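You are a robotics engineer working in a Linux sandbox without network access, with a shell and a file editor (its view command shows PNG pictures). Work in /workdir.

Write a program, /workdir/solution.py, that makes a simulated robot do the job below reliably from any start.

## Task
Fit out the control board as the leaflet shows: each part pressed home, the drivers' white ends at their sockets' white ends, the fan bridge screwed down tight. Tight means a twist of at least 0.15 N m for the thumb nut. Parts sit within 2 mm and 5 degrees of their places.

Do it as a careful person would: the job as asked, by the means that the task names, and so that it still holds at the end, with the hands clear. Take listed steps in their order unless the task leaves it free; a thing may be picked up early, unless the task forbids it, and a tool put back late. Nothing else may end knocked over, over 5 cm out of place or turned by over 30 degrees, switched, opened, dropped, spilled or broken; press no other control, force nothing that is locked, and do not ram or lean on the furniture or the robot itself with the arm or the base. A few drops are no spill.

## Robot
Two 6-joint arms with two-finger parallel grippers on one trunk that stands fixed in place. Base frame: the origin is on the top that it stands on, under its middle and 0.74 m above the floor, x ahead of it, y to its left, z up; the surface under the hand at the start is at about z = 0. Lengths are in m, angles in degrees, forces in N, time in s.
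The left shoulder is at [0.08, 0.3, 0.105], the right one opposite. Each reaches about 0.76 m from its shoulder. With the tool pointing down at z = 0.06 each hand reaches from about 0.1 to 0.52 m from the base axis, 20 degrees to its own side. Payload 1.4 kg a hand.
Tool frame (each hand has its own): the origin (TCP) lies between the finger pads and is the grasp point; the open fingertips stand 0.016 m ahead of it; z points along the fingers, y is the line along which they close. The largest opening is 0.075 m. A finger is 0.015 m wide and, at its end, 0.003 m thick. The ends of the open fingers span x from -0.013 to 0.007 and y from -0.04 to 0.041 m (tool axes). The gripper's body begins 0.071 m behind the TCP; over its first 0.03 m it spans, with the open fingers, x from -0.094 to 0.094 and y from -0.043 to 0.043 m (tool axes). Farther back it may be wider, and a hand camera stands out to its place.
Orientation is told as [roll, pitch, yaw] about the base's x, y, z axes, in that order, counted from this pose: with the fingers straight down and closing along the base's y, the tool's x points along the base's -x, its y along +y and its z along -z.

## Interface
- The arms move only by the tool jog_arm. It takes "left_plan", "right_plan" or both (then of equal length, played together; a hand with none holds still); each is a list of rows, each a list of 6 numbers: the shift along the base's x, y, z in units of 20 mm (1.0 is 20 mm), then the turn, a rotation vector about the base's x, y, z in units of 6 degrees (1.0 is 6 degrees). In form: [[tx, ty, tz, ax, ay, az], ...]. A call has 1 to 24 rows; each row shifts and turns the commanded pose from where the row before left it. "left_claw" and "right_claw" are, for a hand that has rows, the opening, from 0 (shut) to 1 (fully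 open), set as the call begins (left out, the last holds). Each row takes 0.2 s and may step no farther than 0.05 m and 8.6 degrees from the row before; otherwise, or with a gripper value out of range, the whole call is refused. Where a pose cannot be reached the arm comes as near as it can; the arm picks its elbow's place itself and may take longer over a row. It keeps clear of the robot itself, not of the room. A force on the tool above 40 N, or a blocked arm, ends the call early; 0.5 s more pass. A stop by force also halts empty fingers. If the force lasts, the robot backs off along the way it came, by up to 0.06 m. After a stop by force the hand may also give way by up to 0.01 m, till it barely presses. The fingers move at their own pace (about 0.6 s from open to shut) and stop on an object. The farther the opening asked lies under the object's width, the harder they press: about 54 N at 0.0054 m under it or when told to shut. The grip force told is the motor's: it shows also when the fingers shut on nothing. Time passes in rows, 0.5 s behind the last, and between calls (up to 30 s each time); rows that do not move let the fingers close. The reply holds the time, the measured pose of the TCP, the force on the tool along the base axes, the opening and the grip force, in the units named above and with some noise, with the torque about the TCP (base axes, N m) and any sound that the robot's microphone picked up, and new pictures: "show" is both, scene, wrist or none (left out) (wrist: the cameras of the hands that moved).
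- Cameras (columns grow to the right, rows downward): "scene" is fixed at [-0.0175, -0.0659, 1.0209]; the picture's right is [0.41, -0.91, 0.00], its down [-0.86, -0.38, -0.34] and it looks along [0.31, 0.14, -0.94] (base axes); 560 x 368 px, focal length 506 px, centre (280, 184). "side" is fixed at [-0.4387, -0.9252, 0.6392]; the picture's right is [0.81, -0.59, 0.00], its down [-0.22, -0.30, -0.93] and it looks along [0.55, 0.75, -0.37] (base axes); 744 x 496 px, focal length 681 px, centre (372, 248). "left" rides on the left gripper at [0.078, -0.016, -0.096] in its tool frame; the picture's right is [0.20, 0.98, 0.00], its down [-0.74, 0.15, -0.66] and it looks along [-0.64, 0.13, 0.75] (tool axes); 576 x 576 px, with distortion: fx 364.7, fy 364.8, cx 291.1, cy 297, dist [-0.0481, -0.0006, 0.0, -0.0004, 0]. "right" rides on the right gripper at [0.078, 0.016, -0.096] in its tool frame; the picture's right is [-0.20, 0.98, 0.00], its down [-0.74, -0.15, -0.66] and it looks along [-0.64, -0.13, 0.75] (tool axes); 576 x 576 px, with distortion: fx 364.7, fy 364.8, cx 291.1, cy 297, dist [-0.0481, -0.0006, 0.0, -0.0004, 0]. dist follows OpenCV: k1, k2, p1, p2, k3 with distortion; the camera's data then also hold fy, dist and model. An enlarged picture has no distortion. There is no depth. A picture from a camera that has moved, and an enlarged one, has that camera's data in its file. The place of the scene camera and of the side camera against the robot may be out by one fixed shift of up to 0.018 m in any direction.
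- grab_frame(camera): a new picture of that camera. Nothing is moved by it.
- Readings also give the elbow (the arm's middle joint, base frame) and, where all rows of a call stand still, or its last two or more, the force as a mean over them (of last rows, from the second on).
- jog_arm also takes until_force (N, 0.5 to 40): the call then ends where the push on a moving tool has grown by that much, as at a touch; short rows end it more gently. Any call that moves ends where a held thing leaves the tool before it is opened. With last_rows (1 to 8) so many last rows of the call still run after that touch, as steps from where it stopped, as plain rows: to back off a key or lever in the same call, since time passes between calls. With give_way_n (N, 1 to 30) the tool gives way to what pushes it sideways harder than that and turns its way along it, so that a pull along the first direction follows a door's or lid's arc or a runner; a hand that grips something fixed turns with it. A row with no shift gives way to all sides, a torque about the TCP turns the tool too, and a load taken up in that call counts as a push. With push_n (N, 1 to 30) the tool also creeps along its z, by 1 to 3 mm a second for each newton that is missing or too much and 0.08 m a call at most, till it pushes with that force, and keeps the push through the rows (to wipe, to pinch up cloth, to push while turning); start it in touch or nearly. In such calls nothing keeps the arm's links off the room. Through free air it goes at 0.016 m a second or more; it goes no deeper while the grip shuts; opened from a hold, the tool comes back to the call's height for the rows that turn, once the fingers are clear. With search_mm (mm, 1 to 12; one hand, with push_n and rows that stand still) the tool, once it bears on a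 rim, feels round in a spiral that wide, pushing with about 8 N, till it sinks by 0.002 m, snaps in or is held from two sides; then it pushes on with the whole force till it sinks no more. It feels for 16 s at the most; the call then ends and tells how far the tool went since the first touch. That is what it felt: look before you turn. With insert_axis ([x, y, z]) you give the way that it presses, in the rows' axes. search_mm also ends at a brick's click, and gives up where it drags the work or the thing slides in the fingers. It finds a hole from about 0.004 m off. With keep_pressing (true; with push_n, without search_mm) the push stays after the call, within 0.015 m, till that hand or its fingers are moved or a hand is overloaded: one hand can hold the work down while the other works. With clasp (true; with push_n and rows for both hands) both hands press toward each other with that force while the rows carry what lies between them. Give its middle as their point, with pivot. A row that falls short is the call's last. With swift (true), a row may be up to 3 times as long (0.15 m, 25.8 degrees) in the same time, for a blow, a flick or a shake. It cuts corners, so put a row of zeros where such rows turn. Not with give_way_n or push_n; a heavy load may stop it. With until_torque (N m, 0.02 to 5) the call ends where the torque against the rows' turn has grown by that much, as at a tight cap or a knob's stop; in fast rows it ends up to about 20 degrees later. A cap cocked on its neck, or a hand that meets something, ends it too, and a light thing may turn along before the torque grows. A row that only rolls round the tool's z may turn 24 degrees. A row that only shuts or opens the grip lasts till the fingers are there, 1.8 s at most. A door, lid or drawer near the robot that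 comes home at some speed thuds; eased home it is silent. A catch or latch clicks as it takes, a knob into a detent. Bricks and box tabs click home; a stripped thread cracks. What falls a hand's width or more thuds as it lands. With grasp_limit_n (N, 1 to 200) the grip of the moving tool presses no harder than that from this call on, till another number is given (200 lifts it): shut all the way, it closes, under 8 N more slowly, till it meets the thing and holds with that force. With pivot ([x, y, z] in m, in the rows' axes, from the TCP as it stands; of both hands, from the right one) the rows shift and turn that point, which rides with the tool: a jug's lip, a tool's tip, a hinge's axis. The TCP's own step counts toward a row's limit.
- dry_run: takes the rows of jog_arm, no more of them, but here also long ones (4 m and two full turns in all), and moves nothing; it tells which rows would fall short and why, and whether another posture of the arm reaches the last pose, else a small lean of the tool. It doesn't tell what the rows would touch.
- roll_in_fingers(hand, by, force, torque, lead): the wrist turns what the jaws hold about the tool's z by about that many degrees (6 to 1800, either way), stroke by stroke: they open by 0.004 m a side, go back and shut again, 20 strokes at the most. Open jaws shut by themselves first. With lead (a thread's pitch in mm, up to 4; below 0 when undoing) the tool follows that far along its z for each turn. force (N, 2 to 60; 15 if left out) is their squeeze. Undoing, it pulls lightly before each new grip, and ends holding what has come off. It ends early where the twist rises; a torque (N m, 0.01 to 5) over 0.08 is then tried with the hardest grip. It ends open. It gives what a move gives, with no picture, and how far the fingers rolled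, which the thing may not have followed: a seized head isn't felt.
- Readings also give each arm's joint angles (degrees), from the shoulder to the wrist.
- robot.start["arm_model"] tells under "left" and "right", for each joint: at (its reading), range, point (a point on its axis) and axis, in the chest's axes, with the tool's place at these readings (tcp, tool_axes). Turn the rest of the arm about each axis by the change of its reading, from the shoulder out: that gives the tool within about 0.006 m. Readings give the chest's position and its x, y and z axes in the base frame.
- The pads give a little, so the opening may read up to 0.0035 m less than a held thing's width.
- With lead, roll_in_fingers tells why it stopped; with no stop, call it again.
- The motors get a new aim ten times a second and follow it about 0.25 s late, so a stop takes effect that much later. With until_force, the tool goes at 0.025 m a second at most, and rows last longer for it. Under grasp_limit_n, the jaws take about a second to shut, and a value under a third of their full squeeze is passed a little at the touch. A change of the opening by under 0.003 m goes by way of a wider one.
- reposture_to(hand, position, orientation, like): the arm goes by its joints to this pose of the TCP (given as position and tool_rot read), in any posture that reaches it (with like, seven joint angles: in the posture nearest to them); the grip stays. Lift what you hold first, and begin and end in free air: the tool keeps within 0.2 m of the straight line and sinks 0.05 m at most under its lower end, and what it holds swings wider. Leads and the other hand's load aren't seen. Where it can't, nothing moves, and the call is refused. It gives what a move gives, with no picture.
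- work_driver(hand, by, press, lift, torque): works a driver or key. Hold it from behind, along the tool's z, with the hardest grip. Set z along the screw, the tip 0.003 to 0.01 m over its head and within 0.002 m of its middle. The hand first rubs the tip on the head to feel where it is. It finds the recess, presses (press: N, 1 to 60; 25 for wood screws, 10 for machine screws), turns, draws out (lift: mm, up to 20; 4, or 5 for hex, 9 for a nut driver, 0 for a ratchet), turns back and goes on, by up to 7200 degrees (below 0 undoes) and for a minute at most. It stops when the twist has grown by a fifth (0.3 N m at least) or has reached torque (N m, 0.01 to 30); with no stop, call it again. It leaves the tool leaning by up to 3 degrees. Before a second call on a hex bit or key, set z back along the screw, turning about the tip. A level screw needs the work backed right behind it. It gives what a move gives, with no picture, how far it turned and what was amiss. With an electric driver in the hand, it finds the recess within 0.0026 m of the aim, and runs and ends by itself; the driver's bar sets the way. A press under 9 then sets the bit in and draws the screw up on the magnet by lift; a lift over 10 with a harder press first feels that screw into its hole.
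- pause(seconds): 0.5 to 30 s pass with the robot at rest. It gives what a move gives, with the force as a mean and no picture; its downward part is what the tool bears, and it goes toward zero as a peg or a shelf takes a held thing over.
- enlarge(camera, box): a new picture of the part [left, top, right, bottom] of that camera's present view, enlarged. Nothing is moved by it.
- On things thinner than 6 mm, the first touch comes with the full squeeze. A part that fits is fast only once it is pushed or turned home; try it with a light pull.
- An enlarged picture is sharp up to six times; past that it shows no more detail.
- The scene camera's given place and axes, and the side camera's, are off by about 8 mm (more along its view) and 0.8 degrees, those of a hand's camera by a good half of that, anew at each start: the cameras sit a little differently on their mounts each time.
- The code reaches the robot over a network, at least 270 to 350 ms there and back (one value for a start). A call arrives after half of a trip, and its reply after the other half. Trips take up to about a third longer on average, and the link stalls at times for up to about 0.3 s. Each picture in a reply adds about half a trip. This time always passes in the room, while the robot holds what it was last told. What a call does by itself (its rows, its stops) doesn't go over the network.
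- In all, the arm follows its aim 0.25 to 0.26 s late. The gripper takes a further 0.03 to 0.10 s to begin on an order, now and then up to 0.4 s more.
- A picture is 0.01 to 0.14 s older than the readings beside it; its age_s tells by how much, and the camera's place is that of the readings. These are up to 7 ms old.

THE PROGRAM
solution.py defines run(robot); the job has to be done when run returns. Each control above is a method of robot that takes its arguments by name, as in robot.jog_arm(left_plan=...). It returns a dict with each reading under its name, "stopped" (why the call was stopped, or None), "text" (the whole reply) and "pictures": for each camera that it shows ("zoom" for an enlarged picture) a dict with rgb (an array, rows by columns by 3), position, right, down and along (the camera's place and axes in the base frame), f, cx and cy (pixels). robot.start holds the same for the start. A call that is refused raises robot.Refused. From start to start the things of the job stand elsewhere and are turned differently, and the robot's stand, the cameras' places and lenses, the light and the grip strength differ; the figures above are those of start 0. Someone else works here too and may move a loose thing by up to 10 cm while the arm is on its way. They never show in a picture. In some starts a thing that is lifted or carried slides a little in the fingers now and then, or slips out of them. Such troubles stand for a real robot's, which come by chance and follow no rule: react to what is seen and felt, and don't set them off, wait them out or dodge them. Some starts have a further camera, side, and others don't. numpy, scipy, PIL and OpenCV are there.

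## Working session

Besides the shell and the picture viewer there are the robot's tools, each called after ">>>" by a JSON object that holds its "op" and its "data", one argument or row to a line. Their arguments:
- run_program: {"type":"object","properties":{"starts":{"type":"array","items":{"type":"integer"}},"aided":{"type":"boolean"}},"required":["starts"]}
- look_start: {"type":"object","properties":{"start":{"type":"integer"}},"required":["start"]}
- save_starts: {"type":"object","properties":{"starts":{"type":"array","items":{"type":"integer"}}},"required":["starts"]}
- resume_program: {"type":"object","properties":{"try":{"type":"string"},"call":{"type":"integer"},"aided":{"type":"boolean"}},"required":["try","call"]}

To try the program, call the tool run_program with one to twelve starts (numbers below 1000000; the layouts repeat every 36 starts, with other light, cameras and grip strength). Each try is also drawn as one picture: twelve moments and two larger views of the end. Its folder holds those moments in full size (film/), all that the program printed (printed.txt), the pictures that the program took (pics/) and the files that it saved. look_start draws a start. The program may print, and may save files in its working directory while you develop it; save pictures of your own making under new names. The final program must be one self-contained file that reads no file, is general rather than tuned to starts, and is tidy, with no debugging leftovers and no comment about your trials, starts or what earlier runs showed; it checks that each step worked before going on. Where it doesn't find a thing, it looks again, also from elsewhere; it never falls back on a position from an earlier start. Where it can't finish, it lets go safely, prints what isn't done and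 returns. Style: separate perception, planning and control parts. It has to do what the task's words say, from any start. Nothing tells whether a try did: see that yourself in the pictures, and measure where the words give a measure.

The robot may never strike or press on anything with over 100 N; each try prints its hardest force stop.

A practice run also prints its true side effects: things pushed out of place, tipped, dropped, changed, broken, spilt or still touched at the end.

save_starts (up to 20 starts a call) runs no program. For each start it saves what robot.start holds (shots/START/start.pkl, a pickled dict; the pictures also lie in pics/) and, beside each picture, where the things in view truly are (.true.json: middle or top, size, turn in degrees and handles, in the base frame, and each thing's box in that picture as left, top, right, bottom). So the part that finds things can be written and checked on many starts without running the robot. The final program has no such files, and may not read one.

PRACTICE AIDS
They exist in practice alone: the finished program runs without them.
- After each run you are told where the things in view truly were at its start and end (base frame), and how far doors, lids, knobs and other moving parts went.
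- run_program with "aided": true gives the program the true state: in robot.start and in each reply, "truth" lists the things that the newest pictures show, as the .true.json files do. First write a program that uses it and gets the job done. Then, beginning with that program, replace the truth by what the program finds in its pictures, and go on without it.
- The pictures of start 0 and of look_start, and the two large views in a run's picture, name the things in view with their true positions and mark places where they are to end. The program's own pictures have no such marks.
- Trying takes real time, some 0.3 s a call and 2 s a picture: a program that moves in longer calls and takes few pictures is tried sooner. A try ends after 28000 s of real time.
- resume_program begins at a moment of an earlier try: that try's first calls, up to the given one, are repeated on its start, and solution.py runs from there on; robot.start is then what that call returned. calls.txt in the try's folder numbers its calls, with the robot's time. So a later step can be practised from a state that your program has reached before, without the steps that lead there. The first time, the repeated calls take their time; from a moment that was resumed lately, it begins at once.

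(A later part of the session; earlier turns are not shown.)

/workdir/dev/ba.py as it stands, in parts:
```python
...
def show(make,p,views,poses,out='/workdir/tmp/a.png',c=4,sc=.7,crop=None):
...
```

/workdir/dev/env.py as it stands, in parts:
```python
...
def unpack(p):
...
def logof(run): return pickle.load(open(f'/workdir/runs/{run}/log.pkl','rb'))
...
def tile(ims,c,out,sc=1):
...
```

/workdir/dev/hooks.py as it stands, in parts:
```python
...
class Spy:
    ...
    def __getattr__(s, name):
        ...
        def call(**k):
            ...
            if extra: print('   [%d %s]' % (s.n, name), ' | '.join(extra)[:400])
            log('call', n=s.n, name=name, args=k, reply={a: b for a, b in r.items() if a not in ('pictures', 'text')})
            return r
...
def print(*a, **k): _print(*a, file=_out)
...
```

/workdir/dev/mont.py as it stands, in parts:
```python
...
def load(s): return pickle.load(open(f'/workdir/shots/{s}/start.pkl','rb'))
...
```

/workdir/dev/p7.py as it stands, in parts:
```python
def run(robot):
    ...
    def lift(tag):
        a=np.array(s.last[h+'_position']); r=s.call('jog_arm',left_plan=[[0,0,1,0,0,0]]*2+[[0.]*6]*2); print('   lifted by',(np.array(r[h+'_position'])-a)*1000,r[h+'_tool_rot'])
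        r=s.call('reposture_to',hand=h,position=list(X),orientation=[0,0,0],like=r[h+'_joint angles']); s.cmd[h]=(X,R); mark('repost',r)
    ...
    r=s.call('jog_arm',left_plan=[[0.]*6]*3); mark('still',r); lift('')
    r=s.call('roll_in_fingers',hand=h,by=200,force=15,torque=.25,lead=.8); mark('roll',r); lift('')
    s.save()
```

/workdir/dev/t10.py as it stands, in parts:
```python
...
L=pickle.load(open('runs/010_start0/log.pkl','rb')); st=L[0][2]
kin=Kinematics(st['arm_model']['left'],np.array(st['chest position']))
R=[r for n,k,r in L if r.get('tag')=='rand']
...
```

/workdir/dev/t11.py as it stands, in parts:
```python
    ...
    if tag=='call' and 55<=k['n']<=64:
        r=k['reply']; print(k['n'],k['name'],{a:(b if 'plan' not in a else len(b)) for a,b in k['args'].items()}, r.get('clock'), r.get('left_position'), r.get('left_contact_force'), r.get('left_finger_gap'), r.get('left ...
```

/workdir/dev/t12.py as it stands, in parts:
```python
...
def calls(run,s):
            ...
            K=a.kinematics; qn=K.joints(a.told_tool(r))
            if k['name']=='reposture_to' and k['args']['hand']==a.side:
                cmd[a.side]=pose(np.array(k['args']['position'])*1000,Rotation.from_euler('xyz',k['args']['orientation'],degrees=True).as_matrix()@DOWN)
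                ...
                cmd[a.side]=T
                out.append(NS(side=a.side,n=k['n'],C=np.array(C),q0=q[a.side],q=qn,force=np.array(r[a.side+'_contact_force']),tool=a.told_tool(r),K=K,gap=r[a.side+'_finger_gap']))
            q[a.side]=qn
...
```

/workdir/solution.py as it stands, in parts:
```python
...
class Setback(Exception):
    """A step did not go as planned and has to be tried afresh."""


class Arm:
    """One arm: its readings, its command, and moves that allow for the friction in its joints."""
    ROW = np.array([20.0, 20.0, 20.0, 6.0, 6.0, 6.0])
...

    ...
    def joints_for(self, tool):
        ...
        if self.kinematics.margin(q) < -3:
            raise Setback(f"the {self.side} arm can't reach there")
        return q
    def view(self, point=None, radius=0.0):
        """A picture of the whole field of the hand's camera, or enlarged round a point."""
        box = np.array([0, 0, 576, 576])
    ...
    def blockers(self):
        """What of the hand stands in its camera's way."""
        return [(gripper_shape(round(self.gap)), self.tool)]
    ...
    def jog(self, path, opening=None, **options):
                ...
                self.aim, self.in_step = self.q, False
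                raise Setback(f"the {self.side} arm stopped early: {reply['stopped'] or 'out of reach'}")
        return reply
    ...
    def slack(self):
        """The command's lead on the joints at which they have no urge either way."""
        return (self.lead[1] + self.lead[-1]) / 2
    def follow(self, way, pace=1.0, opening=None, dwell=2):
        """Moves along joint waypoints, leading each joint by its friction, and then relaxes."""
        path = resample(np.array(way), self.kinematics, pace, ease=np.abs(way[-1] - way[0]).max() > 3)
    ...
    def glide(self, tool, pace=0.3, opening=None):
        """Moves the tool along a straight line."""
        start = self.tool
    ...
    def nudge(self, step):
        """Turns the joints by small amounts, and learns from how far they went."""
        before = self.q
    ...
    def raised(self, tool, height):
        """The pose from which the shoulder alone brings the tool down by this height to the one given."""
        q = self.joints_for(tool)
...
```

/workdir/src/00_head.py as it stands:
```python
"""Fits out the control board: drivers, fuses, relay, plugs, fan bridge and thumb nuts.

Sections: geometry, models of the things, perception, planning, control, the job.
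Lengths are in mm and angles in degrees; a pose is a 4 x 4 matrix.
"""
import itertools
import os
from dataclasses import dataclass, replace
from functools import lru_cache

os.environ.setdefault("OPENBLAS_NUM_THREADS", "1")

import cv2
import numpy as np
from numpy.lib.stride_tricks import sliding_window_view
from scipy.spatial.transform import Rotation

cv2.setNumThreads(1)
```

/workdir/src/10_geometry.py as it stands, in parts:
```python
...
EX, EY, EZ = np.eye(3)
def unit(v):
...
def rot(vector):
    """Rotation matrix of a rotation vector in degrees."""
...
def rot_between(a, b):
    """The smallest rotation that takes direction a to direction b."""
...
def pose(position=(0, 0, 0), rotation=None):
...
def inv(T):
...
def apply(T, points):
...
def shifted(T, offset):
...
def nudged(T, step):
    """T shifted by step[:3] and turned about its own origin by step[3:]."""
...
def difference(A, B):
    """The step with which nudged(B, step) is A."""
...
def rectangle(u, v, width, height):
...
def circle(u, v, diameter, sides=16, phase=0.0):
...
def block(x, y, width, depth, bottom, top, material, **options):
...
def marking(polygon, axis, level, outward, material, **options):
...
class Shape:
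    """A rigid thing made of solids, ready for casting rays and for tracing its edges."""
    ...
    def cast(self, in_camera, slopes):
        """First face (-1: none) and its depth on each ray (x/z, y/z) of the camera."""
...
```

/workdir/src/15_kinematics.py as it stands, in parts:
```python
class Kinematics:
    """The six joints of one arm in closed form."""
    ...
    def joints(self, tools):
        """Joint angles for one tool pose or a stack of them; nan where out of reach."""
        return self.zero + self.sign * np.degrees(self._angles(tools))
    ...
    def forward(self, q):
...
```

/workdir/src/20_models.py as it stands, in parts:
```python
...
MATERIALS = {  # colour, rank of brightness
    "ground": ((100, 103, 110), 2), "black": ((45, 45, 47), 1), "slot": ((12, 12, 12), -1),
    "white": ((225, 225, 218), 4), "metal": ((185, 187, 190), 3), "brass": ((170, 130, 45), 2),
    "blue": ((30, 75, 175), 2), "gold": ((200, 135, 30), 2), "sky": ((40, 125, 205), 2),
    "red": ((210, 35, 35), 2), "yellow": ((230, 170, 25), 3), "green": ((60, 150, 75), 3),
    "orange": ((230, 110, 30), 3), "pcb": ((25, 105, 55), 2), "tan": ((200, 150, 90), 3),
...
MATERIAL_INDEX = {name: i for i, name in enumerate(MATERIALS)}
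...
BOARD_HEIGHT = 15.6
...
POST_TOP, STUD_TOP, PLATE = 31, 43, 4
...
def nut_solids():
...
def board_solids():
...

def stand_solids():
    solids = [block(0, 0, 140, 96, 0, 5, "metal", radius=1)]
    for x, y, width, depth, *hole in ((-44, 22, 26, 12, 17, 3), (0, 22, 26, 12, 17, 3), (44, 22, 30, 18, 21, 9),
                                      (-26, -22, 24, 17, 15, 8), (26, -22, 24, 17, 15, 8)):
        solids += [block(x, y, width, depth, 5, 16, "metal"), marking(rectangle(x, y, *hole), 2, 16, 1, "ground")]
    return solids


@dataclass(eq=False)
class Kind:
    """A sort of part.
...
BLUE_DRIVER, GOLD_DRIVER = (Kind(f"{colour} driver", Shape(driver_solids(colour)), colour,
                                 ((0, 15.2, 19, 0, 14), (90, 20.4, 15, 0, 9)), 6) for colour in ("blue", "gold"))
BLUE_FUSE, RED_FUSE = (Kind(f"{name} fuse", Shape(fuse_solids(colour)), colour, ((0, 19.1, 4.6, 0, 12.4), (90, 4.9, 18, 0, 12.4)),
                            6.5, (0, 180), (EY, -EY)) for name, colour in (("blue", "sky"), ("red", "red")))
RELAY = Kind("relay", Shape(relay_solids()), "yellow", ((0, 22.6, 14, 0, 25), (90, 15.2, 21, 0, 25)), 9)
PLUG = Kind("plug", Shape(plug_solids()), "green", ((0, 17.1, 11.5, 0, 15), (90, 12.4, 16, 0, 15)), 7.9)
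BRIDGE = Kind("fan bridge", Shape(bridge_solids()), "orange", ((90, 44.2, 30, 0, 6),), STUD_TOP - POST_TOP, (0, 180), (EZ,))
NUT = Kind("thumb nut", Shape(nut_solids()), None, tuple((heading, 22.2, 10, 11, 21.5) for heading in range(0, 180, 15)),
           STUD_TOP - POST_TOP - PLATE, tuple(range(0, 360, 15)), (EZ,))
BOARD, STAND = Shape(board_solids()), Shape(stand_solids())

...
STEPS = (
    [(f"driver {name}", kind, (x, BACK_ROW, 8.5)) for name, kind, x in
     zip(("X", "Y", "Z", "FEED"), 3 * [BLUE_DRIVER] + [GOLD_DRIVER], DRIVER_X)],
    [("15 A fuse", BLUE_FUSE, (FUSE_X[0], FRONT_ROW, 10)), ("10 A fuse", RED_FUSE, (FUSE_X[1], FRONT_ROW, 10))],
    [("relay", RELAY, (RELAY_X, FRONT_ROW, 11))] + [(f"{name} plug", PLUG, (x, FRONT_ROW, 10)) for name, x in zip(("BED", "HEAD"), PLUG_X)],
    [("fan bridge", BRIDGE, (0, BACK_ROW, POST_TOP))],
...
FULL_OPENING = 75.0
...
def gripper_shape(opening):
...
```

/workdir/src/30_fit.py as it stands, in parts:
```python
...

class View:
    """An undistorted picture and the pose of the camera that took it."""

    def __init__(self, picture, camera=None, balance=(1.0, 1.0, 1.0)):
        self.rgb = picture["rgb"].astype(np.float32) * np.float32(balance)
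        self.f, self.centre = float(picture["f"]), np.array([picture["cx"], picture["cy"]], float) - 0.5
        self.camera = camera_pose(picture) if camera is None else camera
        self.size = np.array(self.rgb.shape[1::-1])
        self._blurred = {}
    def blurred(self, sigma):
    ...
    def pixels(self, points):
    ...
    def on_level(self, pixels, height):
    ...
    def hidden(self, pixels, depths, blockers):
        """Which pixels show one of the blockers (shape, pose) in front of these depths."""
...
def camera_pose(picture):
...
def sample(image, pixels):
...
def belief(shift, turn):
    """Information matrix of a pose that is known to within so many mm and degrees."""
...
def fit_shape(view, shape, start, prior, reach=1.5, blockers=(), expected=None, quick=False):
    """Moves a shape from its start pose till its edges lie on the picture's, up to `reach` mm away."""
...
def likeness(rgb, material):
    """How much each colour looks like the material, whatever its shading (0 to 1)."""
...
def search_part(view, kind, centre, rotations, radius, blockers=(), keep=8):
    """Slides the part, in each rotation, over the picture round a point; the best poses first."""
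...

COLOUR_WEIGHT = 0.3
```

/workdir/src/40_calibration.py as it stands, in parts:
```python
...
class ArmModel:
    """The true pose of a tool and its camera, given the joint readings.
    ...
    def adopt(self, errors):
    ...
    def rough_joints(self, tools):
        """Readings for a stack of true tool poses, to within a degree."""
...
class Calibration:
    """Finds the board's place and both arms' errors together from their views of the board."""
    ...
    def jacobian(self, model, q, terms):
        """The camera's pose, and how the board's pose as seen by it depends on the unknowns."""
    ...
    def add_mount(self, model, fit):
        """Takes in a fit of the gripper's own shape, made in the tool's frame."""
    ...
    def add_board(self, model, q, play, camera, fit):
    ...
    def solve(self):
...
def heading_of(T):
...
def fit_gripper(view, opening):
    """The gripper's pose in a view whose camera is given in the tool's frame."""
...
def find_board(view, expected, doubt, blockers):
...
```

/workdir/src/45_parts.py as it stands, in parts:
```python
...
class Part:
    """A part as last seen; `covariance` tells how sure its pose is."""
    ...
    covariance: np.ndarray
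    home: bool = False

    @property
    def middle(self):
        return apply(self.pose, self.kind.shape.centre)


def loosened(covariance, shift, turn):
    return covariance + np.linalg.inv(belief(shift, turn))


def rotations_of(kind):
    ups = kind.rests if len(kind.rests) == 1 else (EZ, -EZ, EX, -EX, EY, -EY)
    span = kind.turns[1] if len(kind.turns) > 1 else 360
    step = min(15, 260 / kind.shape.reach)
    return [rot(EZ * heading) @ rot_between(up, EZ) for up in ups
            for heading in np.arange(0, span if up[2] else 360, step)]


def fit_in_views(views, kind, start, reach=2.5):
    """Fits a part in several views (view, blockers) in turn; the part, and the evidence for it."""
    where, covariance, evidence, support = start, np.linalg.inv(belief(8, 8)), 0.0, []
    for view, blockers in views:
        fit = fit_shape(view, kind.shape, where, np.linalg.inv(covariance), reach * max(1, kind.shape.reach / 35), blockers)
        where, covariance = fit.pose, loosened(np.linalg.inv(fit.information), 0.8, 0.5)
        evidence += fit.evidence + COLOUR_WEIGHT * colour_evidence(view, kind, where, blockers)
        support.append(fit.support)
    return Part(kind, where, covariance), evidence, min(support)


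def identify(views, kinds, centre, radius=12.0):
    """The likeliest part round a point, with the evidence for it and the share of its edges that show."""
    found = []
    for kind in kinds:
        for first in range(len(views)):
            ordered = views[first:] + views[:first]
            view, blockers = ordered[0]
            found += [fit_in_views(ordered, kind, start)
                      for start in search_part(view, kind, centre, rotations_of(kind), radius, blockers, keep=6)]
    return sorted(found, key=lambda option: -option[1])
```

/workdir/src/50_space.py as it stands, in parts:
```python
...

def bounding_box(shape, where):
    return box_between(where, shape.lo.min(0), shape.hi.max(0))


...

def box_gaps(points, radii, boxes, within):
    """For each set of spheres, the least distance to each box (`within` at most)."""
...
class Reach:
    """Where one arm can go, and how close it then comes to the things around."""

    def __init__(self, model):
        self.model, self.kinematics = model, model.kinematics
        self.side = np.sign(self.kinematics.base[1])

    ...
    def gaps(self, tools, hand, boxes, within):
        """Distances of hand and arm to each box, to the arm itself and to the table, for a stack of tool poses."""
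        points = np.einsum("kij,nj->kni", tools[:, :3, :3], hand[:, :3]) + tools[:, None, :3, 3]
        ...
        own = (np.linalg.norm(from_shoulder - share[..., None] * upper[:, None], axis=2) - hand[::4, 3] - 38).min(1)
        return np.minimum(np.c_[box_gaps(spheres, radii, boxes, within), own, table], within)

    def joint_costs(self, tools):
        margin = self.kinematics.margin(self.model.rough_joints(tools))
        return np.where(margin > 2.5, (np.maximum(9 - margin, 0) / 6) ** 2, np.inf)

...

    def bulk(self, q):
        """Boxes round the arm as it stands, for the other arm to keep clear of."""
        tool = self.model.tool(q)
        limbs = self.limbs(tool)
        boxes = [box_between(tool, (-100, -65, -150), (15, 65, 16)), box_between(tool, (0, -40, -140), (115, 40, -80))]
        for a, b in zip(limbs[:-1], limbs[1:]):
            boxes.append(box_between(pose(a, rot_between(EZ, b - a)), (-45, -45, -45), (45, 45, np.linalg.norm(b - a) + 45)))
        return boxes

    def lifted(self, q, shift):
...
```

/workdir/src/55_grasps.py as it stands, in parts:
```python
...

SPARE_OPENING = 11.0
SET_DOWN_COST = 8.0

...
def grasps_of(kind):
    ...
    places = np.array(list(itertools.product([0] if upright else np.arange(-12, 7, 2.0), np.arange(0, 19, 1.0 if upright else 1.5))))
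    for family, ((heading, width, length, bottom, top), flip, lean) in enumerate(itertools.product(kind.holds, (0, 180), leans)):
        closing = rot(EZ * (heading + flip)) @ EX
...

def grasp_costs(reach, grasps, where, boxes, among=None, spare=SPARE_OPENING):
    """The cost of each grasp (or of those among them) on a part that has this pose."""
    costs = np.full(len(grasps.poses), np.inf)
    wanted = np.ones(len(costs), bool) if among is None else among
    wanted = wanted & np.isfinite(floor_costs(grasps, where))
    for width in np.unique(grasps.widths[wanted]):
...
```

View /workdir/tmp/a.png

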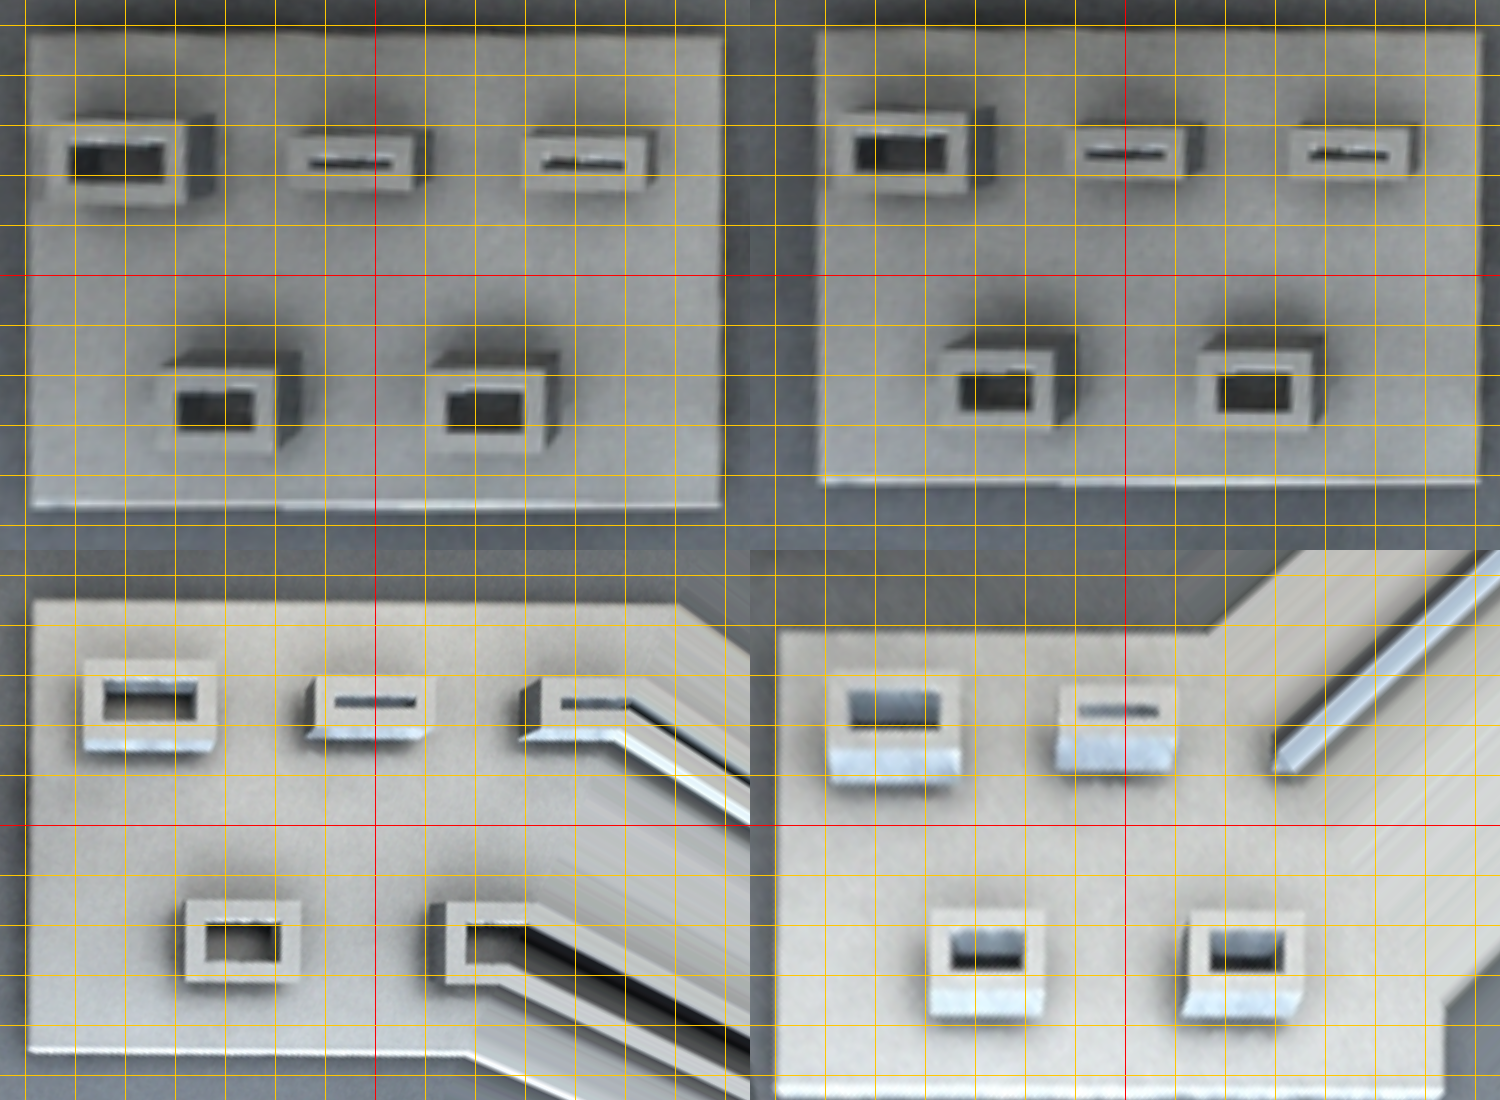

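```bash
cd /workdir; python3 - <<'E'
s=open('src/20_models.py').read()
a=s.index('def stand_solids'); b=s.index('@dataclass(eq=False)\nclass Kind')
s=s[:a]+'''def stand_solids():
    solids = [block(0, 0, 140, 96, 0, 5, "metal", radius=1)]
    for x, y, width, depth, top in ((-46, 24, 27, 16.5, 16), (0, 24, 24.3, 10.3, 13.5), (46, 24, 24.3, 10.3, 13.5),
                                    (-26, -24, 23, 16.5, 15), (26, -24, 23, 16.5, 15)):
        solids += [block(x, y, width, depth, 5, top, "metal"), marking(rectangle(x, y, width - 8, depth - 8), 2, top, 1, "black")]
    return solids


'''+s[b:]
s=s.replace('''BOARD, STAND = Shape(board_solids()), Shape(stand_solids())''','''BOARD, STAND, PAD = Shape(board_solids()), Shape(stand_solids()), Shape([block(0, 0, 124, 96, 0, 5, "pink", radius=1)])''')
open('src/20_models.py','w').write(s)
s=open('src/30_fit.py').read()
s=s.replace('''    def __init__(self, picture, camera=None, balance=(1.0, 1.0, 1.0)):
        self.rgb = picture["rgb"].astype(np.float32) * np.float32(balance)
''','''    def __init__(self, picture, camera):
        self.rgb = picture["rgb"].astype(np.float32)
''').replace('''        self.camera = camera_pose(picture) if camera is None else camera
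''','''        self.camera = camera
''')
s=s.replace('''

COLOUR_WEIGHT = 0.3
''','').replace('''class View:
''','''COLOUR_WEIGHT = 0.3


class View:
''')
open('src/30_fit.py','w').write(s.rstrip('\n')+'\n')
E
cat > src/46_bench.py <<'E'


# ======================================================================================
# Perception: maps of the bench
# ======================================================================================

CELL = 2.0
CELLS = np.stack(np.meshgrid(np.arange(0, 720, CELL), np.arange(-540, 540, CELL), indexing="ij"), -1)
NOWHERE = np.zeros(CELLS.shape[:2], bool)
WORK_AREA = (CELLS[..., 0] > 50) & (CELLS[..., 0] < 590) & (np.abs(CELLS[..., 1]) < 384)


def at_level(height):
    return np.dstack([CELLS, np.full(NOWHERE.shape, float(height))])


def cell_of(points):
    """Row and column of the cells under points."""
    return tuple(np.clip(((points[..., k] - CELLS[0, 0, k]) / CELL + 0.5).astype(int), 0, NOWHERE.shape[k] - 1) for k in (0, 1))


def distance_to(mask):
    return cv2.distanceTransform(np.uint8(~mask), cv2.DIST_L2, 5) * CELL


def grown(mask, by):
    return distance_to(mask) <= by if by > 0 else distance_to(~mask) > -by


def hull_of(points):
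    corners = cv2.convexHull(np.int32((points[:, :2] - CELLS[0, 0])[:, ::-1] / CELL + 0.5))
    return cv2.fillConvexPoly(np.zeros(NOWHERE.shape, np.uint8), corners, 1) > 0


def regions_of(mask, least):
    """The connected regions of a mask that are larger than so many mm2."""
    _, labels, stats, _ = cv2.connectedComponentsWithStats(np.uint8(mask), connectivity=4)
    return [labels == k for k in np.flatnonzero(stats[:, cv2.CC_STAT_AREA] * CELL ** 2 > least) if k]


def union(masks):
    return np.any([NOWHERE, *masks], axis=0)


def clear_pixels(view, blockers):
    """A mask, a sixth of the picture's size, of where the view isn't blocked."""
    grid = np.stack(np.meshgrid(*(np.arange(0, size, 6.0) for size in view.size)), -1)
    clear = ~view.hidden(grid.reshape(-1, 2), np.inf, blockers).reshape(grid.shape[:2])
    return cv2.erode(np.uint8(clear), np.ones((3, 3)), borderValue=0) > 0


def in_sight(view, clear, points):
    """Which points show in a view with these clear pixels, and not too slantwise."""
    columns, rows = np.moveaxis(np.clip(view.pixels(points) / 6 + 0.5, 0, len(clear) - 1).astype(int), -1, 0)
    return clear[rows, columns] & (unit(view.camera[:3, 3] - points)[..., 2] > 0.62)


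class Chart:
    """A wide view redrawn as a map: what it shows, where the bench is bare, and where leaflets stand."""

    def __init__(self, view, blockers):
        self.view, self.blockers = view, blockers
        self.shown = in_sight(view, clear_pixels(view, blockers), at_level(0))
        self.image = image = self.level(0)
        brightness, saturation = image.mean(2), np.ptp(image, axis=2) / (image.max(2) + 1)
        slope = np.sqrt(sum(np.sum(cv2.Sobel(image, cv2.CV_32F, a, 1 - a) ** 2, axis=2) for a in (0, 1)) / 3) / 8
        smooth = self.shown & (slope < 0.035 * brightness + 0.5)
        self.ground = np.percentile(np.r_[brightness[smooth & (saturation < 0.25)], 100], 35)
        dull = (saturation < 0.58) & (brightness > 0.55 * self.ground) & (brightness < 1.4 * self.ground)
        self.bare = union(regions_of(smooth & dull, 800))
        self.pale = self.shown & (brightness > 1.35 * self.ground) & (saturation < 0.3)
        paper = grown(grown(self.pale & (CELLS[..., 0] > 430), 3), -3)
        self.paper = union(hull_of(CELLS[region]) for region in regions_of(grown(grown(paper, -3), 3), 4500))

    def level(self, height):
        return sample(self.view.blurred(1.0), self.view.pixels(at_level(height)))

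    def shadow(self, corners, height):
        """The cells at this height in whose direction the view shows a thing with these corners."""
        eye = self.view.camera[:3, 3]
        return hull_of(eye + (corners - eye) * (height - eye[2]) / np.minimum(corners[:, 2:] - eye[2], -20))

    def marks(self, kind):
        """How much each cell looks like this kind of part, and the height at which the cells are taken."""
        if kind.colour is None:
            height = kind.shape.hi[:, 2].max()
            grey = self.level(height).mean(2)
            rings = [cv2.warpAffine(grey, np.c_[np.eye(2), offset / CELL], grey.shape[::-1]) for offset in circle(0, 0, 14, 12)]
            ring = np.min(rings, axis=0)
            return np.clip(1 - grey / (ring + 1), 0, 1) * (ring > 1.2 * self.ground), height
        image = self.level(10)
        behind = cv2.medianBlur(np.uint8(image), 25).astype(np.float32)
        apart = np.linalg.norm(image - behind, axis=2) > 0.25 * np.linalg.norm(behind, axis=2)
        return cv2.GaussianBlur(np.float32(likeness(image, kind.colour) * apart), (0, 0), 4 / CELL), 10

    def seed(self, kind, known, spurned):
        """The likeliest point for such a part, away from known things (their corners) and spurned points."""
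        marks, height = self.marks(kind)
        usable = grown(in_sight(self.view, clear_pixels(self.view, self.blockers), at_level(height)), -10)
        usable &= WORK_AREA & ~self.paper & ~grown(union(self.shadow(corners, height) for corners in known), 3)
        usable &= ~grown(union(self.shadow(point[None], height) for point in spurned), 14)
        best = np.unravel_index((marks * usable).argmax(), marks.shape)
        if (marks * usable)[best] < 0.2:
            return None
        return self.view.on_level(self.view.pixels(np.r_[CELLS[best], height]), 10)


def top_view(shape, material, heading):
    """A pattern to match a shape by from above: positive on this material, negative round the shape."""
    span = np.arange(-int(shape.reach / 4 + 3), int(shape.reach / 4 + 4)) * 4.0
    grid = np.stack(np.meshgrid(span, span, indexing="ij"), -1)
    face, _ = shape.cast(pose((0, 0, 1e4), rot(EX * 180)) @ pose(rotation=rot(EZ * heading)), grid.reshape(-1, 2) * (1e-4, -1e-4))
    face = face.reshape(grid.shape[:2])
    inside = (face >= 0) & (shape.face_materials[face] == MATERIAL_INDEX[material])
    other = (cv2.dilate(np.uint8(face >= 0), np.ones((5, 5))) > 0) & ~inside
    return np.float32(inside / inside.sum() - other / other.sum())


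@lru_cache(maxsize=None)
def top_views(shape, material):
    return [(heading, top_view(shape, material, heading)) for heading in range(0, 180, 4)]


def find_flat(charts, shape, material):
    """Fits a large flat thing where the charts together show its colour; None if they don't."""
    alike = [chart.pale & ~chart.paper if material == "metal" else likeness(chart.image, material) * chart.shown for chart in charts]
    layer = np.float32(np.sum(alike, axis=0) / np.maximum(np.sum([chart.shown for chart in charts], axis=0), 1))[::2, ::2]
    options = []
    for heading, pattern in top_views(shape, material):
        scores = cv2.filter2D(layer, -1, pattern, borderType=cv2.BORDER_CONSTANT) * WORK_AREA[::2, ::2]
        options.append((scores.max(), heading, CELLS[::2, ::2][np.unravel_index(scores.argmax(), scores.shape)]))
    score, heading, middle = max(options, key=lambda option: option[0])
    if score < 0.45:
        return None
    starts = [pose((*middle, 0), rot(EZ * (heading + turn))) for turn in (0, 180)]
    footprint = hull_of(apply(starts[0], shape.corners))
    chart = max(charts, key=lambda each: np.sum(each.shown & footprint))
    if np.sum(chart.shown & footprint) < 0.7 * footprint.sum():
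        return None
    fits = [fit_shape(chart.view, shape, start, belief((8, 8, 1), (0.4, 0.4, 5)), 8, chart.blockers) for start in starts]
    best = max(fits, key=lambda fit: fit.evidence)
    return best if best.support > 0.45 else None


class Terrain:
    """What may stand on the bench besides the known things: low clutter, and leaflets that lean back."""
    HEIGHT, LEAN = 42.0, np.radians(21)

    def __init__(self):
        self.free, self.shown, self.paper = NOWHERE, NOWHERE, NOWHERE
        self.update()

    def update(self):
        clutter = grown(grown(~self.free, -5), 4)
        tall = clutter & (self.paper | ~self.shown & (CELLS[..., 0] > 470))
        self.to_clutter, self.to_tall = (distance_to(mask) - distance_to(~mask) for mask in (clutter, grown(grown(tall, -8), 8)))

    def take(self, charts, known):
        """Takes in charts, and the corners of the things that are known."""
        explained = union(chart.shadow(corners, 0) & chart.shown for chart in charts for corners in known)
        explained |= union(hull_of(corners) for corners in known)
        self.free = union([self.free, grown(explained, 8), *(chart.bare for chart in charts)])
        self.shown = union([self.shown, *(chart.shown for chart in charts)])
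        self.paper = union([self.paper, *(chart.paper for chart in charts)])
        self.update()

    def gaps(self, points):
        beside, above = self.to_clutter[cell_of(points)], points[..., 2] - self.HEIGHT
        low = np.hypot(np.maximum(beside, 0), np.maximum(above, 0)) + np.minimum(np.maximum(beside, above), 0)
        return np.minimum(low, self.to_tall[cell_of(points - EX * points[..., 2:] * np.tan(self.LEAN))] * np.cos(self.LEAN))
E
cat > dev/t16.py <<'E'
exec(open('/workdir/dev/env.py').read())
L=logof('011_start7'); S=[k for tag,k in L if tag=='survey']
B=[k for tag,k in L if tag=='board'][0]['board']
charts=[]; ims=[]
for k in S:
    t=time.time(); c=Chart(unpack(k['view']),[(gripper_shape(75),k['tool'])]); charts.append(c); t1=time.time()-t
    im=np.uint8(c.image[...,::-1]*c.shown[...,None]).copy()
    im[c.bare]=im[c.bare]*0.5+np.array([0,60,0]); im[c.paper]=im[c.paper]*0.5+np.array([0,0,120])
    for kind in (BLUE_DRIVER,GOLD_DRIVER,BLUE_FUSE,RED_FUSE,RELAY,PLUG,NUT):
        sp=[]
        while len(sp)<8:
            p=c.seed(kind,[],sp)
            if p is None: break
            sp.append(p); r,cc=cell_of(p); cv2.circle(im,(int(cc),int(r)),6+2*len(kind.name)%5,MATERIALS[kind.colour or 'white'][0][::-1],1)
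    print(c.ground,t1,time.time()-t); ims.append(im[::-1,::-1])
known=[apply(B,BOARD.corners)]
for sh,m in ((STAND,'metal'),(PAD,'pink'),(BRIDGE.shape,'orange')):
    t=time.time(); f=find_flat(charts,sh,m); print(m,f and (f.pose[:3,3],heading_of(f.pose),f.support),time.time()-t)
    if f: known.append(apply(f.pose,sh.corners))
T=Terrain(); T.take(charts,known)
im=np.full(NOWHERE.shape+(3,),255,np.uint8); im[T.to_clutter<0]=150; im[T.to_tall<0]=(0,0,200); ims.append(im[::-1,::-1])
tile(ims,3,'/workdir/tmp/a.png',1)
E
python3 dev/t16.py
```

```text
105.67208 0.15307092666625977 3.691720962524414
121.71826 0.12683629989624023 3.9777400493621826
133.50845 0.10083985328674316 1.4450981616973877
106.37094 0.1004035472869873 1.1013774871826172
95.04707 0.0974416732788086 1.2479615211486816
113.76584 0.09832167625427246 4.267513751983643
108.40124 0.12449932098388672 3.0112791061401367
79.23143 0.09693527221679688 1.0922901630401611
metal (array([ 200.45, -223.67,   -1.28]), 92.48060569791583, 0.8664960601321674) 0.32811713218688965
pink (array([248.78, 221.52,   0.02]), -75.38746858426512, 0.9318404022620507) 0.41382527351379395
orange (array([445.35, 245.43,   0.52]), 89.81514452050399, 0.8515454204784225) 0.5052628517150879/workdir/src/46_bench.py:23: RuntimeWarning: overflow encountered in multiply
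  return cv2.distanceTransform(np.uint8(~mask), cv2.DIST_L2, 5) * CELL
```

View /workdir/tmp/a.png

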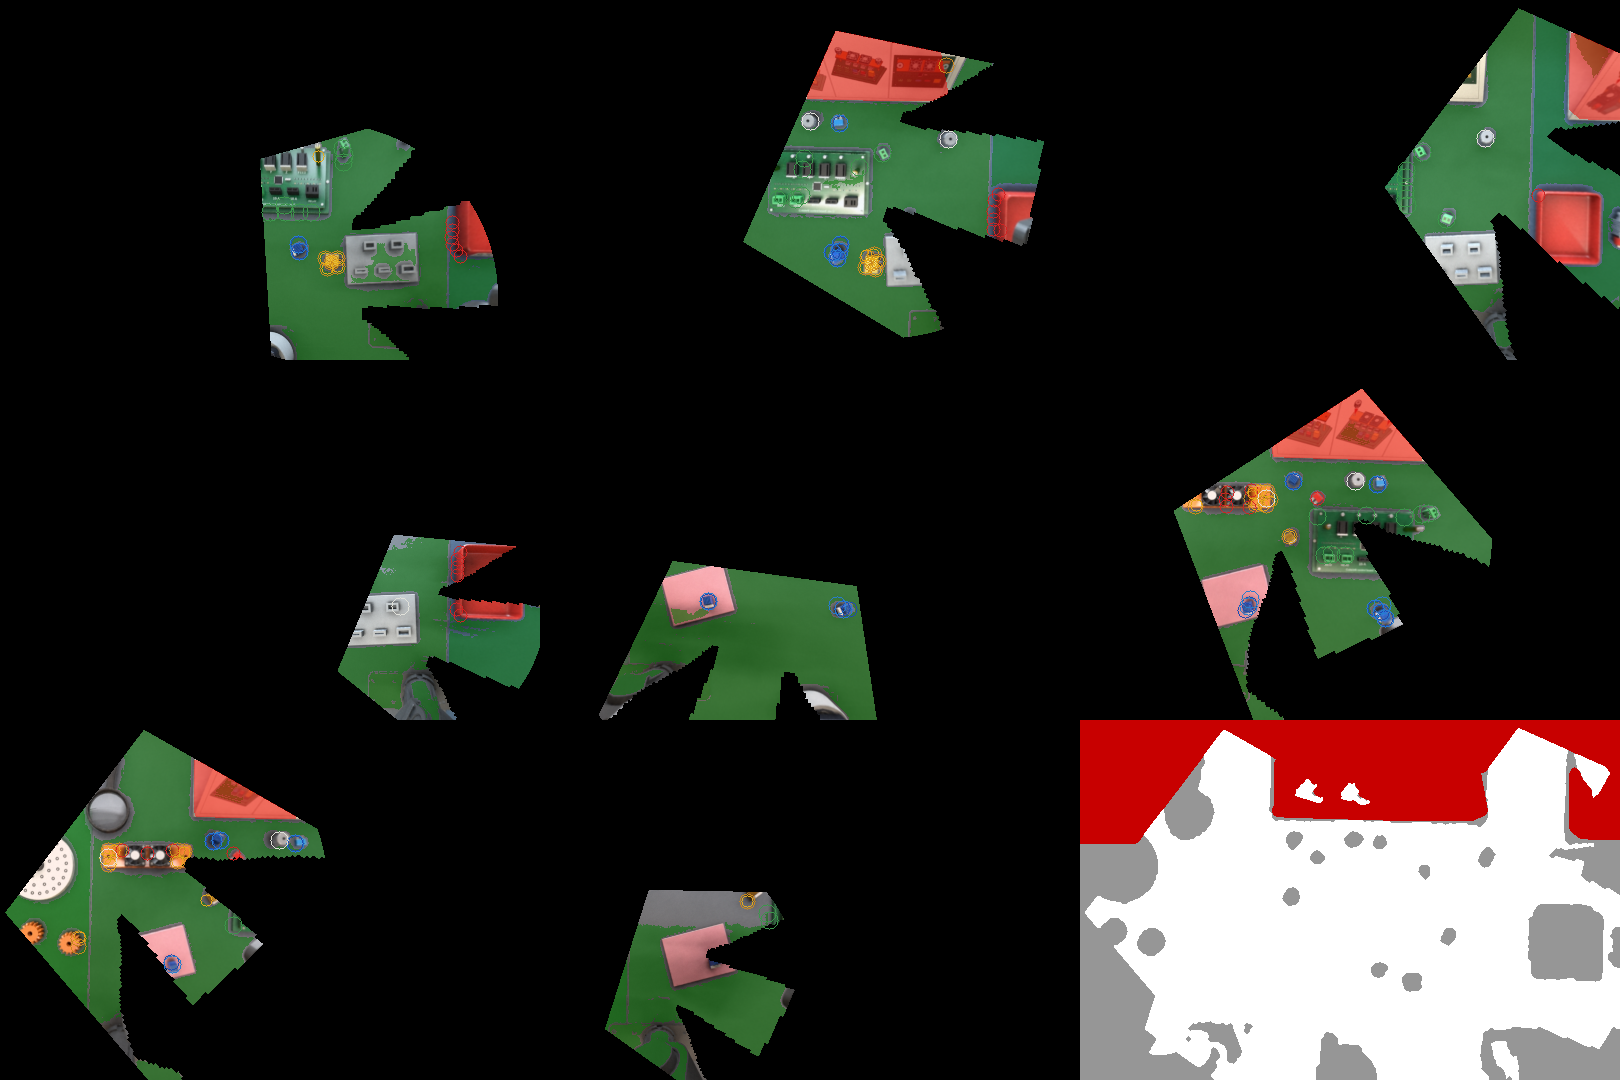

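```bash
cd /workdir; cat > dev/t17.py <<'E'
exec(open('/workdir/dev/t12.py').read().split("if __name__")[0])
st=pickle.load(open(f'/workdir/shots/2/start.pkl','rb')); F=Fitter(NS(start=st)); F.fixtures=[]
for c in calls('012_start2',2):
    if c.n==66:
        a=F.arms[0]; print(np.round(c.C[[0,11,12,13,14,15,-1]])); print(c.q, c.tool[:3,3])
        a.model.adopt(np.zeros(36))
        for q in c.C[10:17]:
            T=a.kinematics.forward(q); print(T[:3,3],apply(T,a.model.told_mount[:3,3]),apply(T,(-94,0,-80)),a.reach.gaps(T[None],a.reach.hand(75),F.boxes(a),99)[0][-8:])
E
python3 dev/t17.py; grep -l "robot's body\|robot itself\|own" runs/*/debug.txt runs/*/printed.txt 2>/dev/null | head; grep -h -o "row [0-9]*: [a-z' ]*" runs/*/debug.txt runs/*/printed.txt 2>/dev/null | sed 's/row [0-9]*: //' | sort | uniq -c
```

```text
[[ 80. -10. 126.  78.  76. -81.]
 [135.  -1. 120.  87. 105. -68.]
 [135.   4. 126.  82. 106. -69.]
 [135.   7. 130.  80. 106. -69.]
 [135.   8. 132.  78. 106. -69.]
 [135.   8. 132.  78. 106. -69.]
 [135.   7. 132.  79. 106. -68.]]
[134.65   7.   131.    79.62 105.83 -68.56] [ 41.8 160.9  58.4]
[ 15.47 163.32 106.62] [ 50.27 130.62 222.54] [-97.01 188.67 150.66] [58.14 63.03 42.39 94.84 99.   99.   44.42 78.02]
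[ 15.13 136.63 108.76] [ 37.25 103.18 227.55] [-98.5  170.95 142.63] [38.08 44.56 62.56 99.   99.   99.   67.44 79.53]
[ 28.53 145.76  77.9 ] [ 38.96 102.89 195.25] [-87.26 179.84 103.73] [26.32 45.3  49.82 72.72 99.   99.   54.28 45.51]
[ 39.96 157.37  59.35] [ 43.9  107.9  174.49] [-77.15 190.11  80.57] [32.66 49.86 36.23 55.98 99.   99.   42.39 25.01]
[ 45.88 163.39  51.68] [ 46.87 110.92 165.55] [-71.74 195.6   70.73] [38.   52.51 29.32 49.68 99.   99.   36.56 16.46]
[ 45.88 163.39  51.68] [ 46.87 110.92 165.55] [-71.74 195.6   70.73] [38.   52.51 29.32 49.68 99.   99.   36.56 16.46]
[ 41.81 162.44  54.74] [ 45.35 112.01 169.48] [-75.62 194.27  75.51] [37.15 53.2  31.55 51.75 99.   99.   38.6  20.14]
runs/012_start2/debug.txt
runs/003_start0/printed.txt
      1 the arm would meet the other arm
      1 the arm would meet the robot's body
```

```bash
cd /workdir; python3 - <<'E'
s=open('src/46_bench.py').read()
s=s.replace('''    return cv2.distanceTransform(np.uint8(~mask), cv2.DIST_L2, 5) * CELL''','''    return np.minimum(cv2.distanceTransform(np.uint8(~mask), cv2.DIST_L2, 5), 1000) * CELL''')
s=s.replace('''        self.bare = union(regions_of(smooth & dull, 800))
''','')
s=s.replace('''regions_of(grown(grown(paper, -3), 3), 4500))
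''','''regions_of(grown(grown(paper, -3), 3), 3000))
        self.bare = union(regions_of(smooth & dull & ~self.paper, 800))
''')
a=s.index('        return cv2.GaussianBlur(np.float32(likeness(image, kind.colour) * apart)'); b=s.index('def top_view(')
s=s[:a]+'''        return likeness(image, kind.colour) * apart, 10

    def seeds(self, kind, known):
        """Points where such a part may lie, the likeliest first, away from known things (their corners)."""
        marks, height = self.marks(kind)
        visible = in_sight(self.view, self.clear, at_level(height))
        marked = (marks > 0.3) & visible & ~self.paper & ~grown(union(self.shadow(corners, height) for corners in known), 3)
        usable, seeds = grown(visible, -10) & WORK_AREA, []
        for region in regions_of(grown(marked, 2), 0):
            middle, worth = CELLS[region].mean(0), np.sum(marks[region]) * CELL ** 2
            if np.ptp(CELLS[region], axis=0).max() < 62 and usable[cell_of(middle)] and worth > (35 if kind.colour else 4):
                seeds.append((worth, self.view.on_level(self.view.pixels(np.r_[middle, height]), 10)))
        return [point for _, point in sorted(seeds, key=lambda seed: -seed[0])[:6]]


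'''+s[b:]
s=s.replace('''        self.view, self.blockers = view, blockers
        self.shown = in_sight(view, clear_pixels(view, blockers), at_level(0))''','''        self.view, self.blockers, self.clear = view, blockers, clear_pixels(view, blockers)
        self.shown = in_sight(view, self.clear, at_level(0))''')
s+='''

class Bench:
    """All that is known of the bench: the board, the other fixtures by their shapes, the parts and the terrain."""

    def __init__(self):
        self.fixtures, self.parts, self.terrain = {}, [], Terrain()

    @property
    def board(self):
        return self.fixtures[BOARD]

    def missing(self, kind):
        return sum(each is kind for step in STEPS for _, each, _ in step) - sum(part.kind is kind for part in self.parts)

    def loose(self, kind=None):
        return [part for part in self.parts if not part.home and kind in (None, part.kind)]

    def add(self, part):
        """Takes in a part; if that makes one too many, it is the nearest of its kind, which has been moved."""
        if not self.missing(part.kind):
            if not self.loose(part.kind):
                return
            self.parts.remove(min(self.loose(part.kind), key=lambda other: np.linalg.norm(other.middle - part.middle)))
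        self.parts.append(part)

    def boxes(self, without=()):
        boxes = [box for shape, where in self.fixtures.items() for box in solid_boxes(shape, where)]
        for part in self.parts:
            if part not in without:
                boxes += (solid_boxes if part.kind is BRIDGE else bounding_boxes)(part.kind.shape, part.pose)
        return boxes

    def blockers(self, near, without=()):
        """The shapes that may hide something near a point."""
        things = [(part.kind.shape, part.pose) for part in self.parts if part not in without] + list(self.fixtures.items())
        return [(shape, where) for shape, where in things
                if shape not in without and np.linalg.norm(apply(where, shape.centre) - near) < shape.reach + 60]

    def outlines(self):
        """The corners of each thing."""
        return [part.corners for part in self.parts] + [apply(where, shape.corners) for shape, where in self.fixtures.items()]

    def level_under(self, point):
        """The height of the table, or of the fixture's broad face that lies under a point."""
        levels = [0.0]
        for shape, where in self.fixtures.items():
            under = (np.abs(apply(inv(where), point) - (shape.lo + shape.hi) / 2) < (shape.hi - shape.lo) / 2)[:, :2].all(1)
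            levels += list(shape.hi[under & ((shape.hi - shape.lo)[:, 0] > 100), 2] - shape.lo[:, 2].min())
        return max(levels)

    def ground(self, part):
        """Sets a part's height so that it rests on what is under it, if it nearly does."""
        lowest = part.corners[part.corners[:, 2].argmin()]
        drop = lowest[2] - self.level_under(lowest)
        if abs(drop) < 3.0:
            part.pose = shifted(part.pose, -EZ * drop)
'''
open('src/46_bench.py','w').write(s)

s=open('src/45_parts.py').read()
s=s.replace('''    home: bool = False
''','''    home: bool = False
    setbacks: int = 0
''').replace('''        return apply(self.pose, self.kind.shape.centre)
''','''        return apply(self.pose, self.kind.shape.centre)

    @property
    def corners(self):
        return apply(self.pose, self.kind.shape.corners)


@dataclass
class Sighting:
    """A part fitted to pictures, the evidence for it, and the least share of its edges that they show."""
    part: Part
    evidence: float
    support: float


def like_poses(kind, where):
    return np.array([where @ pose(rotation=rot(EZ * turn)) for turn in kind.turns])


def offset_from(kind, where, wanted):
    """How a part's pose differs from a wanted one, whichever way round it may be: shift and turn."""
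    return min((difference(where, each) for each in like_poses(kind, wanted)), key=lambda step: np.linalg.norm(step[3:]))
''')
s=s.replace('''in turn; the part, and the evidence for it."""''','''in turn."""''').replace("return Part(kind, where, covariance), evidence, min(support)","return Sighting(Part(kind, where, covariance), evidence, min(support))")
s=s[:s.index('def identify')]+'''def identify(views, kinds, centre, radius=12.0):
    """The parts of these kinds that may lie round a point, the likeliest first."""
    found = []
    for kind, first in itertools.product(kinds, range(len(views))[-2:]):
        ordered = views[first:] + views[:first]
        view, blockers = ordered[0]
        starts = search_part(view, kind, centre, rotations_of(kind), radius, blockers, keep=6)
        found += [fit_in_views(ordered, kind, start) for start in starts]
    if found:
        best = max(found, key=lambda sighting: sighting.evidence).part
        turned = [rot(axis * 180) for axis in np.eye(3)] if len(best.kind.rests) > 1 else []
        middle = pose(best.kind.shape.centre)
        found += [fit_in_views(views, best.kind, best.pose @ middle @ pose(rotation=turn) @ inv(middle)) for turn in turned]
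    return sorted(found, key=lambda sighting: -sighting.evidence)


def lead_of(sightings):
    """By how much evidence the first sighting beats the best that is turned otherwise."""
    best = sightings[0]
    rivals = [other.evidence for other in sightings
              if np.linalg.norm(offset_from(best.part.kind, other.part.pose, best.part.pose)[3:]) > 30]
    return best.evidence - max(rivals, default=0.0)


def track(view, kind, expected, prior, blockers, radius=9.0):
    """Fits a part that is about where it is expected, and searches round there if it fits badly."""
    fit = fit_shape(view, kind.shape, expected, prior, 3.0, blockers)
    if fit.support < 0.65:
        rotations = [rot(turn) @ expected[:3, :3] for turn in (np.zeros(3), *(10 * np.eye(3)), *(-10 * np.eye(3)))]
        for start in search_part(view, kind, apply(expected, kind.shape.centre), rotations, radius, blockers):
            other = fit_shape(view, kind.shape, start, prior / 6, 2.5, blockers, expected=expected)
            fit = other if other.evidence > fit.evidence + 10 else fit
    return fit
'''
open('src/45_parts.py','w').write(s)

s=open('src/20_models.py').read()
s=s.replace('''NUT = Kind("thumb nut", Shape(nut_solids()), None, tuple((heading, 22.2, 10, 11, 21.5) for heading in range(0, 180, 15)),
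           STUD_TOP - POST_TOP - PLATE, tuple(range(0, 360, 15)), (EZ,))''','''NUT = Kind("thumb nut", Shape(nut_solids()), None, ((90, 22.2, 10, 11, 21.5),), STUD_TOP - POST_TOP - PLATE,
           tuple(range(0, 360, 15)), (EZ,))
SMALL_KINDS = (BLUE_DRIVER, GOLD_DRIVER, RELAY, PLUG, BLUE_FUSE, RED_FUSE, NUT)''')
open('src/20_models.py','w').write(s)

s=open('src/50_space.py').read()
s=s.replace('''def bounding_box(shape, where):
    return box_between(where, shape.lo.min(0), shape.hi.max(0))
''','''def bounding_boxes(shape, where):
    return [box_between(where, shape.lo.min(0), shape.hi.max(0))]
''')
s=s.replace('''def box_gaps(''','''def box_blockers(boxes):
    return [(Shape([block(0, 0, 2 * half[0], 2 * half[1], -half[2], half[2], "black")]), where) for where, half in boxes]


def box_gaps(''')
s=s.replace('''    """Where one arm can go, and how close it then comes to the things around."""

    def __init__(self, model):
        self.model, self.kinematics = model, model.kinematics
''','''    """Where one arm can go, and how close it then comes to the things around; it shuns joints that gave trouble."""

    def __init__(self, model, terrain):
        self.model, self.kinematics, self.terrain, self.shunned = model, model.kinematics, terrain, []
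''')
s=s.replace('''to each box, to the arm itself and to the table, for''','''to each box, the terrain, the arm itself and the table, for''')
s=s.replace('''        return np.minimum(np.c_[box_gaps(spheres, radii, boxes, within), own, table], within)''','''        terrain = (self.terrain.gaps(spheres) - radii).min(1)
        return np.minimum(np.c_[box_gaps(spheres, radii, boxes, within), terrain, own, table], within)''')
s=s.replace('''        margin = self.kinematics.margin(self.model.rough_joints(tools))
        return np.where(margin > 2.5, (np.maximum(9 - margin, 0) / 6) ** 2, np.inf)''','''        joints = self.model.rough_joints(tools)
        margin = self.kinematics.margin(joints)
        shunned = sum(7.0 * (np.abs(joints - q).max(-1) < 12) for q in self.shunned)
        return np.where(margin > 2.5, (np.maximum(9 - margin, 0) / 6) ** 2 + shunned, np.inf)''')
s=s.replace('''    def bulk(self, q):
        """Boxes round the arm as it stands, for the other arm to keep clear of."""
        tool = self.model.tool(q)
        limbs = self.limbs(tool)
        boxes = [box_between(tool, (-100, -65, -150), (15, 65, 16)), box_between(tool, (0, -40, -140), (115, 40, -80))]
        for a, b in zip(limbs[:-1], limbs[1:]):
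            boxes.append(box_between(pose(a, rot_between(EZ, b - a)), (-45, -45, -45), (45, 45, np.linalg.norm(b - a) + 45)))
        return boxes
''','''    def limb_boxes(self, q, girth):
        limbs = self.limbs(self.model.tool(q))
        return [box_between(pose(a, rot_between(EZ, b - a)), np.full(3, -girth), girth + EZ * np.linalg.norm(b - a))
                for a, b in zip(limbs[:-1], limbs[1:])]

    def bulk(self, q):
        """Boxes round the arm as it stands, for the other arm to keep clear of."""
        tool = self.model.tool(q)
        hand = [box_between(tool, (-100, -65, -150), (15, 65, 16)), box_between(tool, (0, -40, -140), (115, 40, -80))]
        return hand + self.limb_boxes(q, 45)
''')
open('src/50_space.py','w').write(s)

s=open('src/55_grasps.py').read()
s=s.replace('''    for family, ((heading, width, length, bottom, top), flip, lean) in enumerate(itertools.product(kind.holds, (0, 180), leans)):''','''    flips = (0,) if 180 in kind.turns else (0, 180)
    for family, ((heading, width, length, bottom, top), flip, lean) in enumerate(itertools.product(kind.holds, flips, leans)):''')
a=s.index('@dataclass\nclass Move:')
s=s[:a]+'''@dataclass
class Move:
    """One arm takes a part from the source and leaves it at the target; `cost` counts later moves too."""
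    cost: float
    arm: int
    grasp: np.ndarray
    width: float
    spare: float
    source: np.ndarray
    target: np.ndarray
    final: bool


class MovePlanner:
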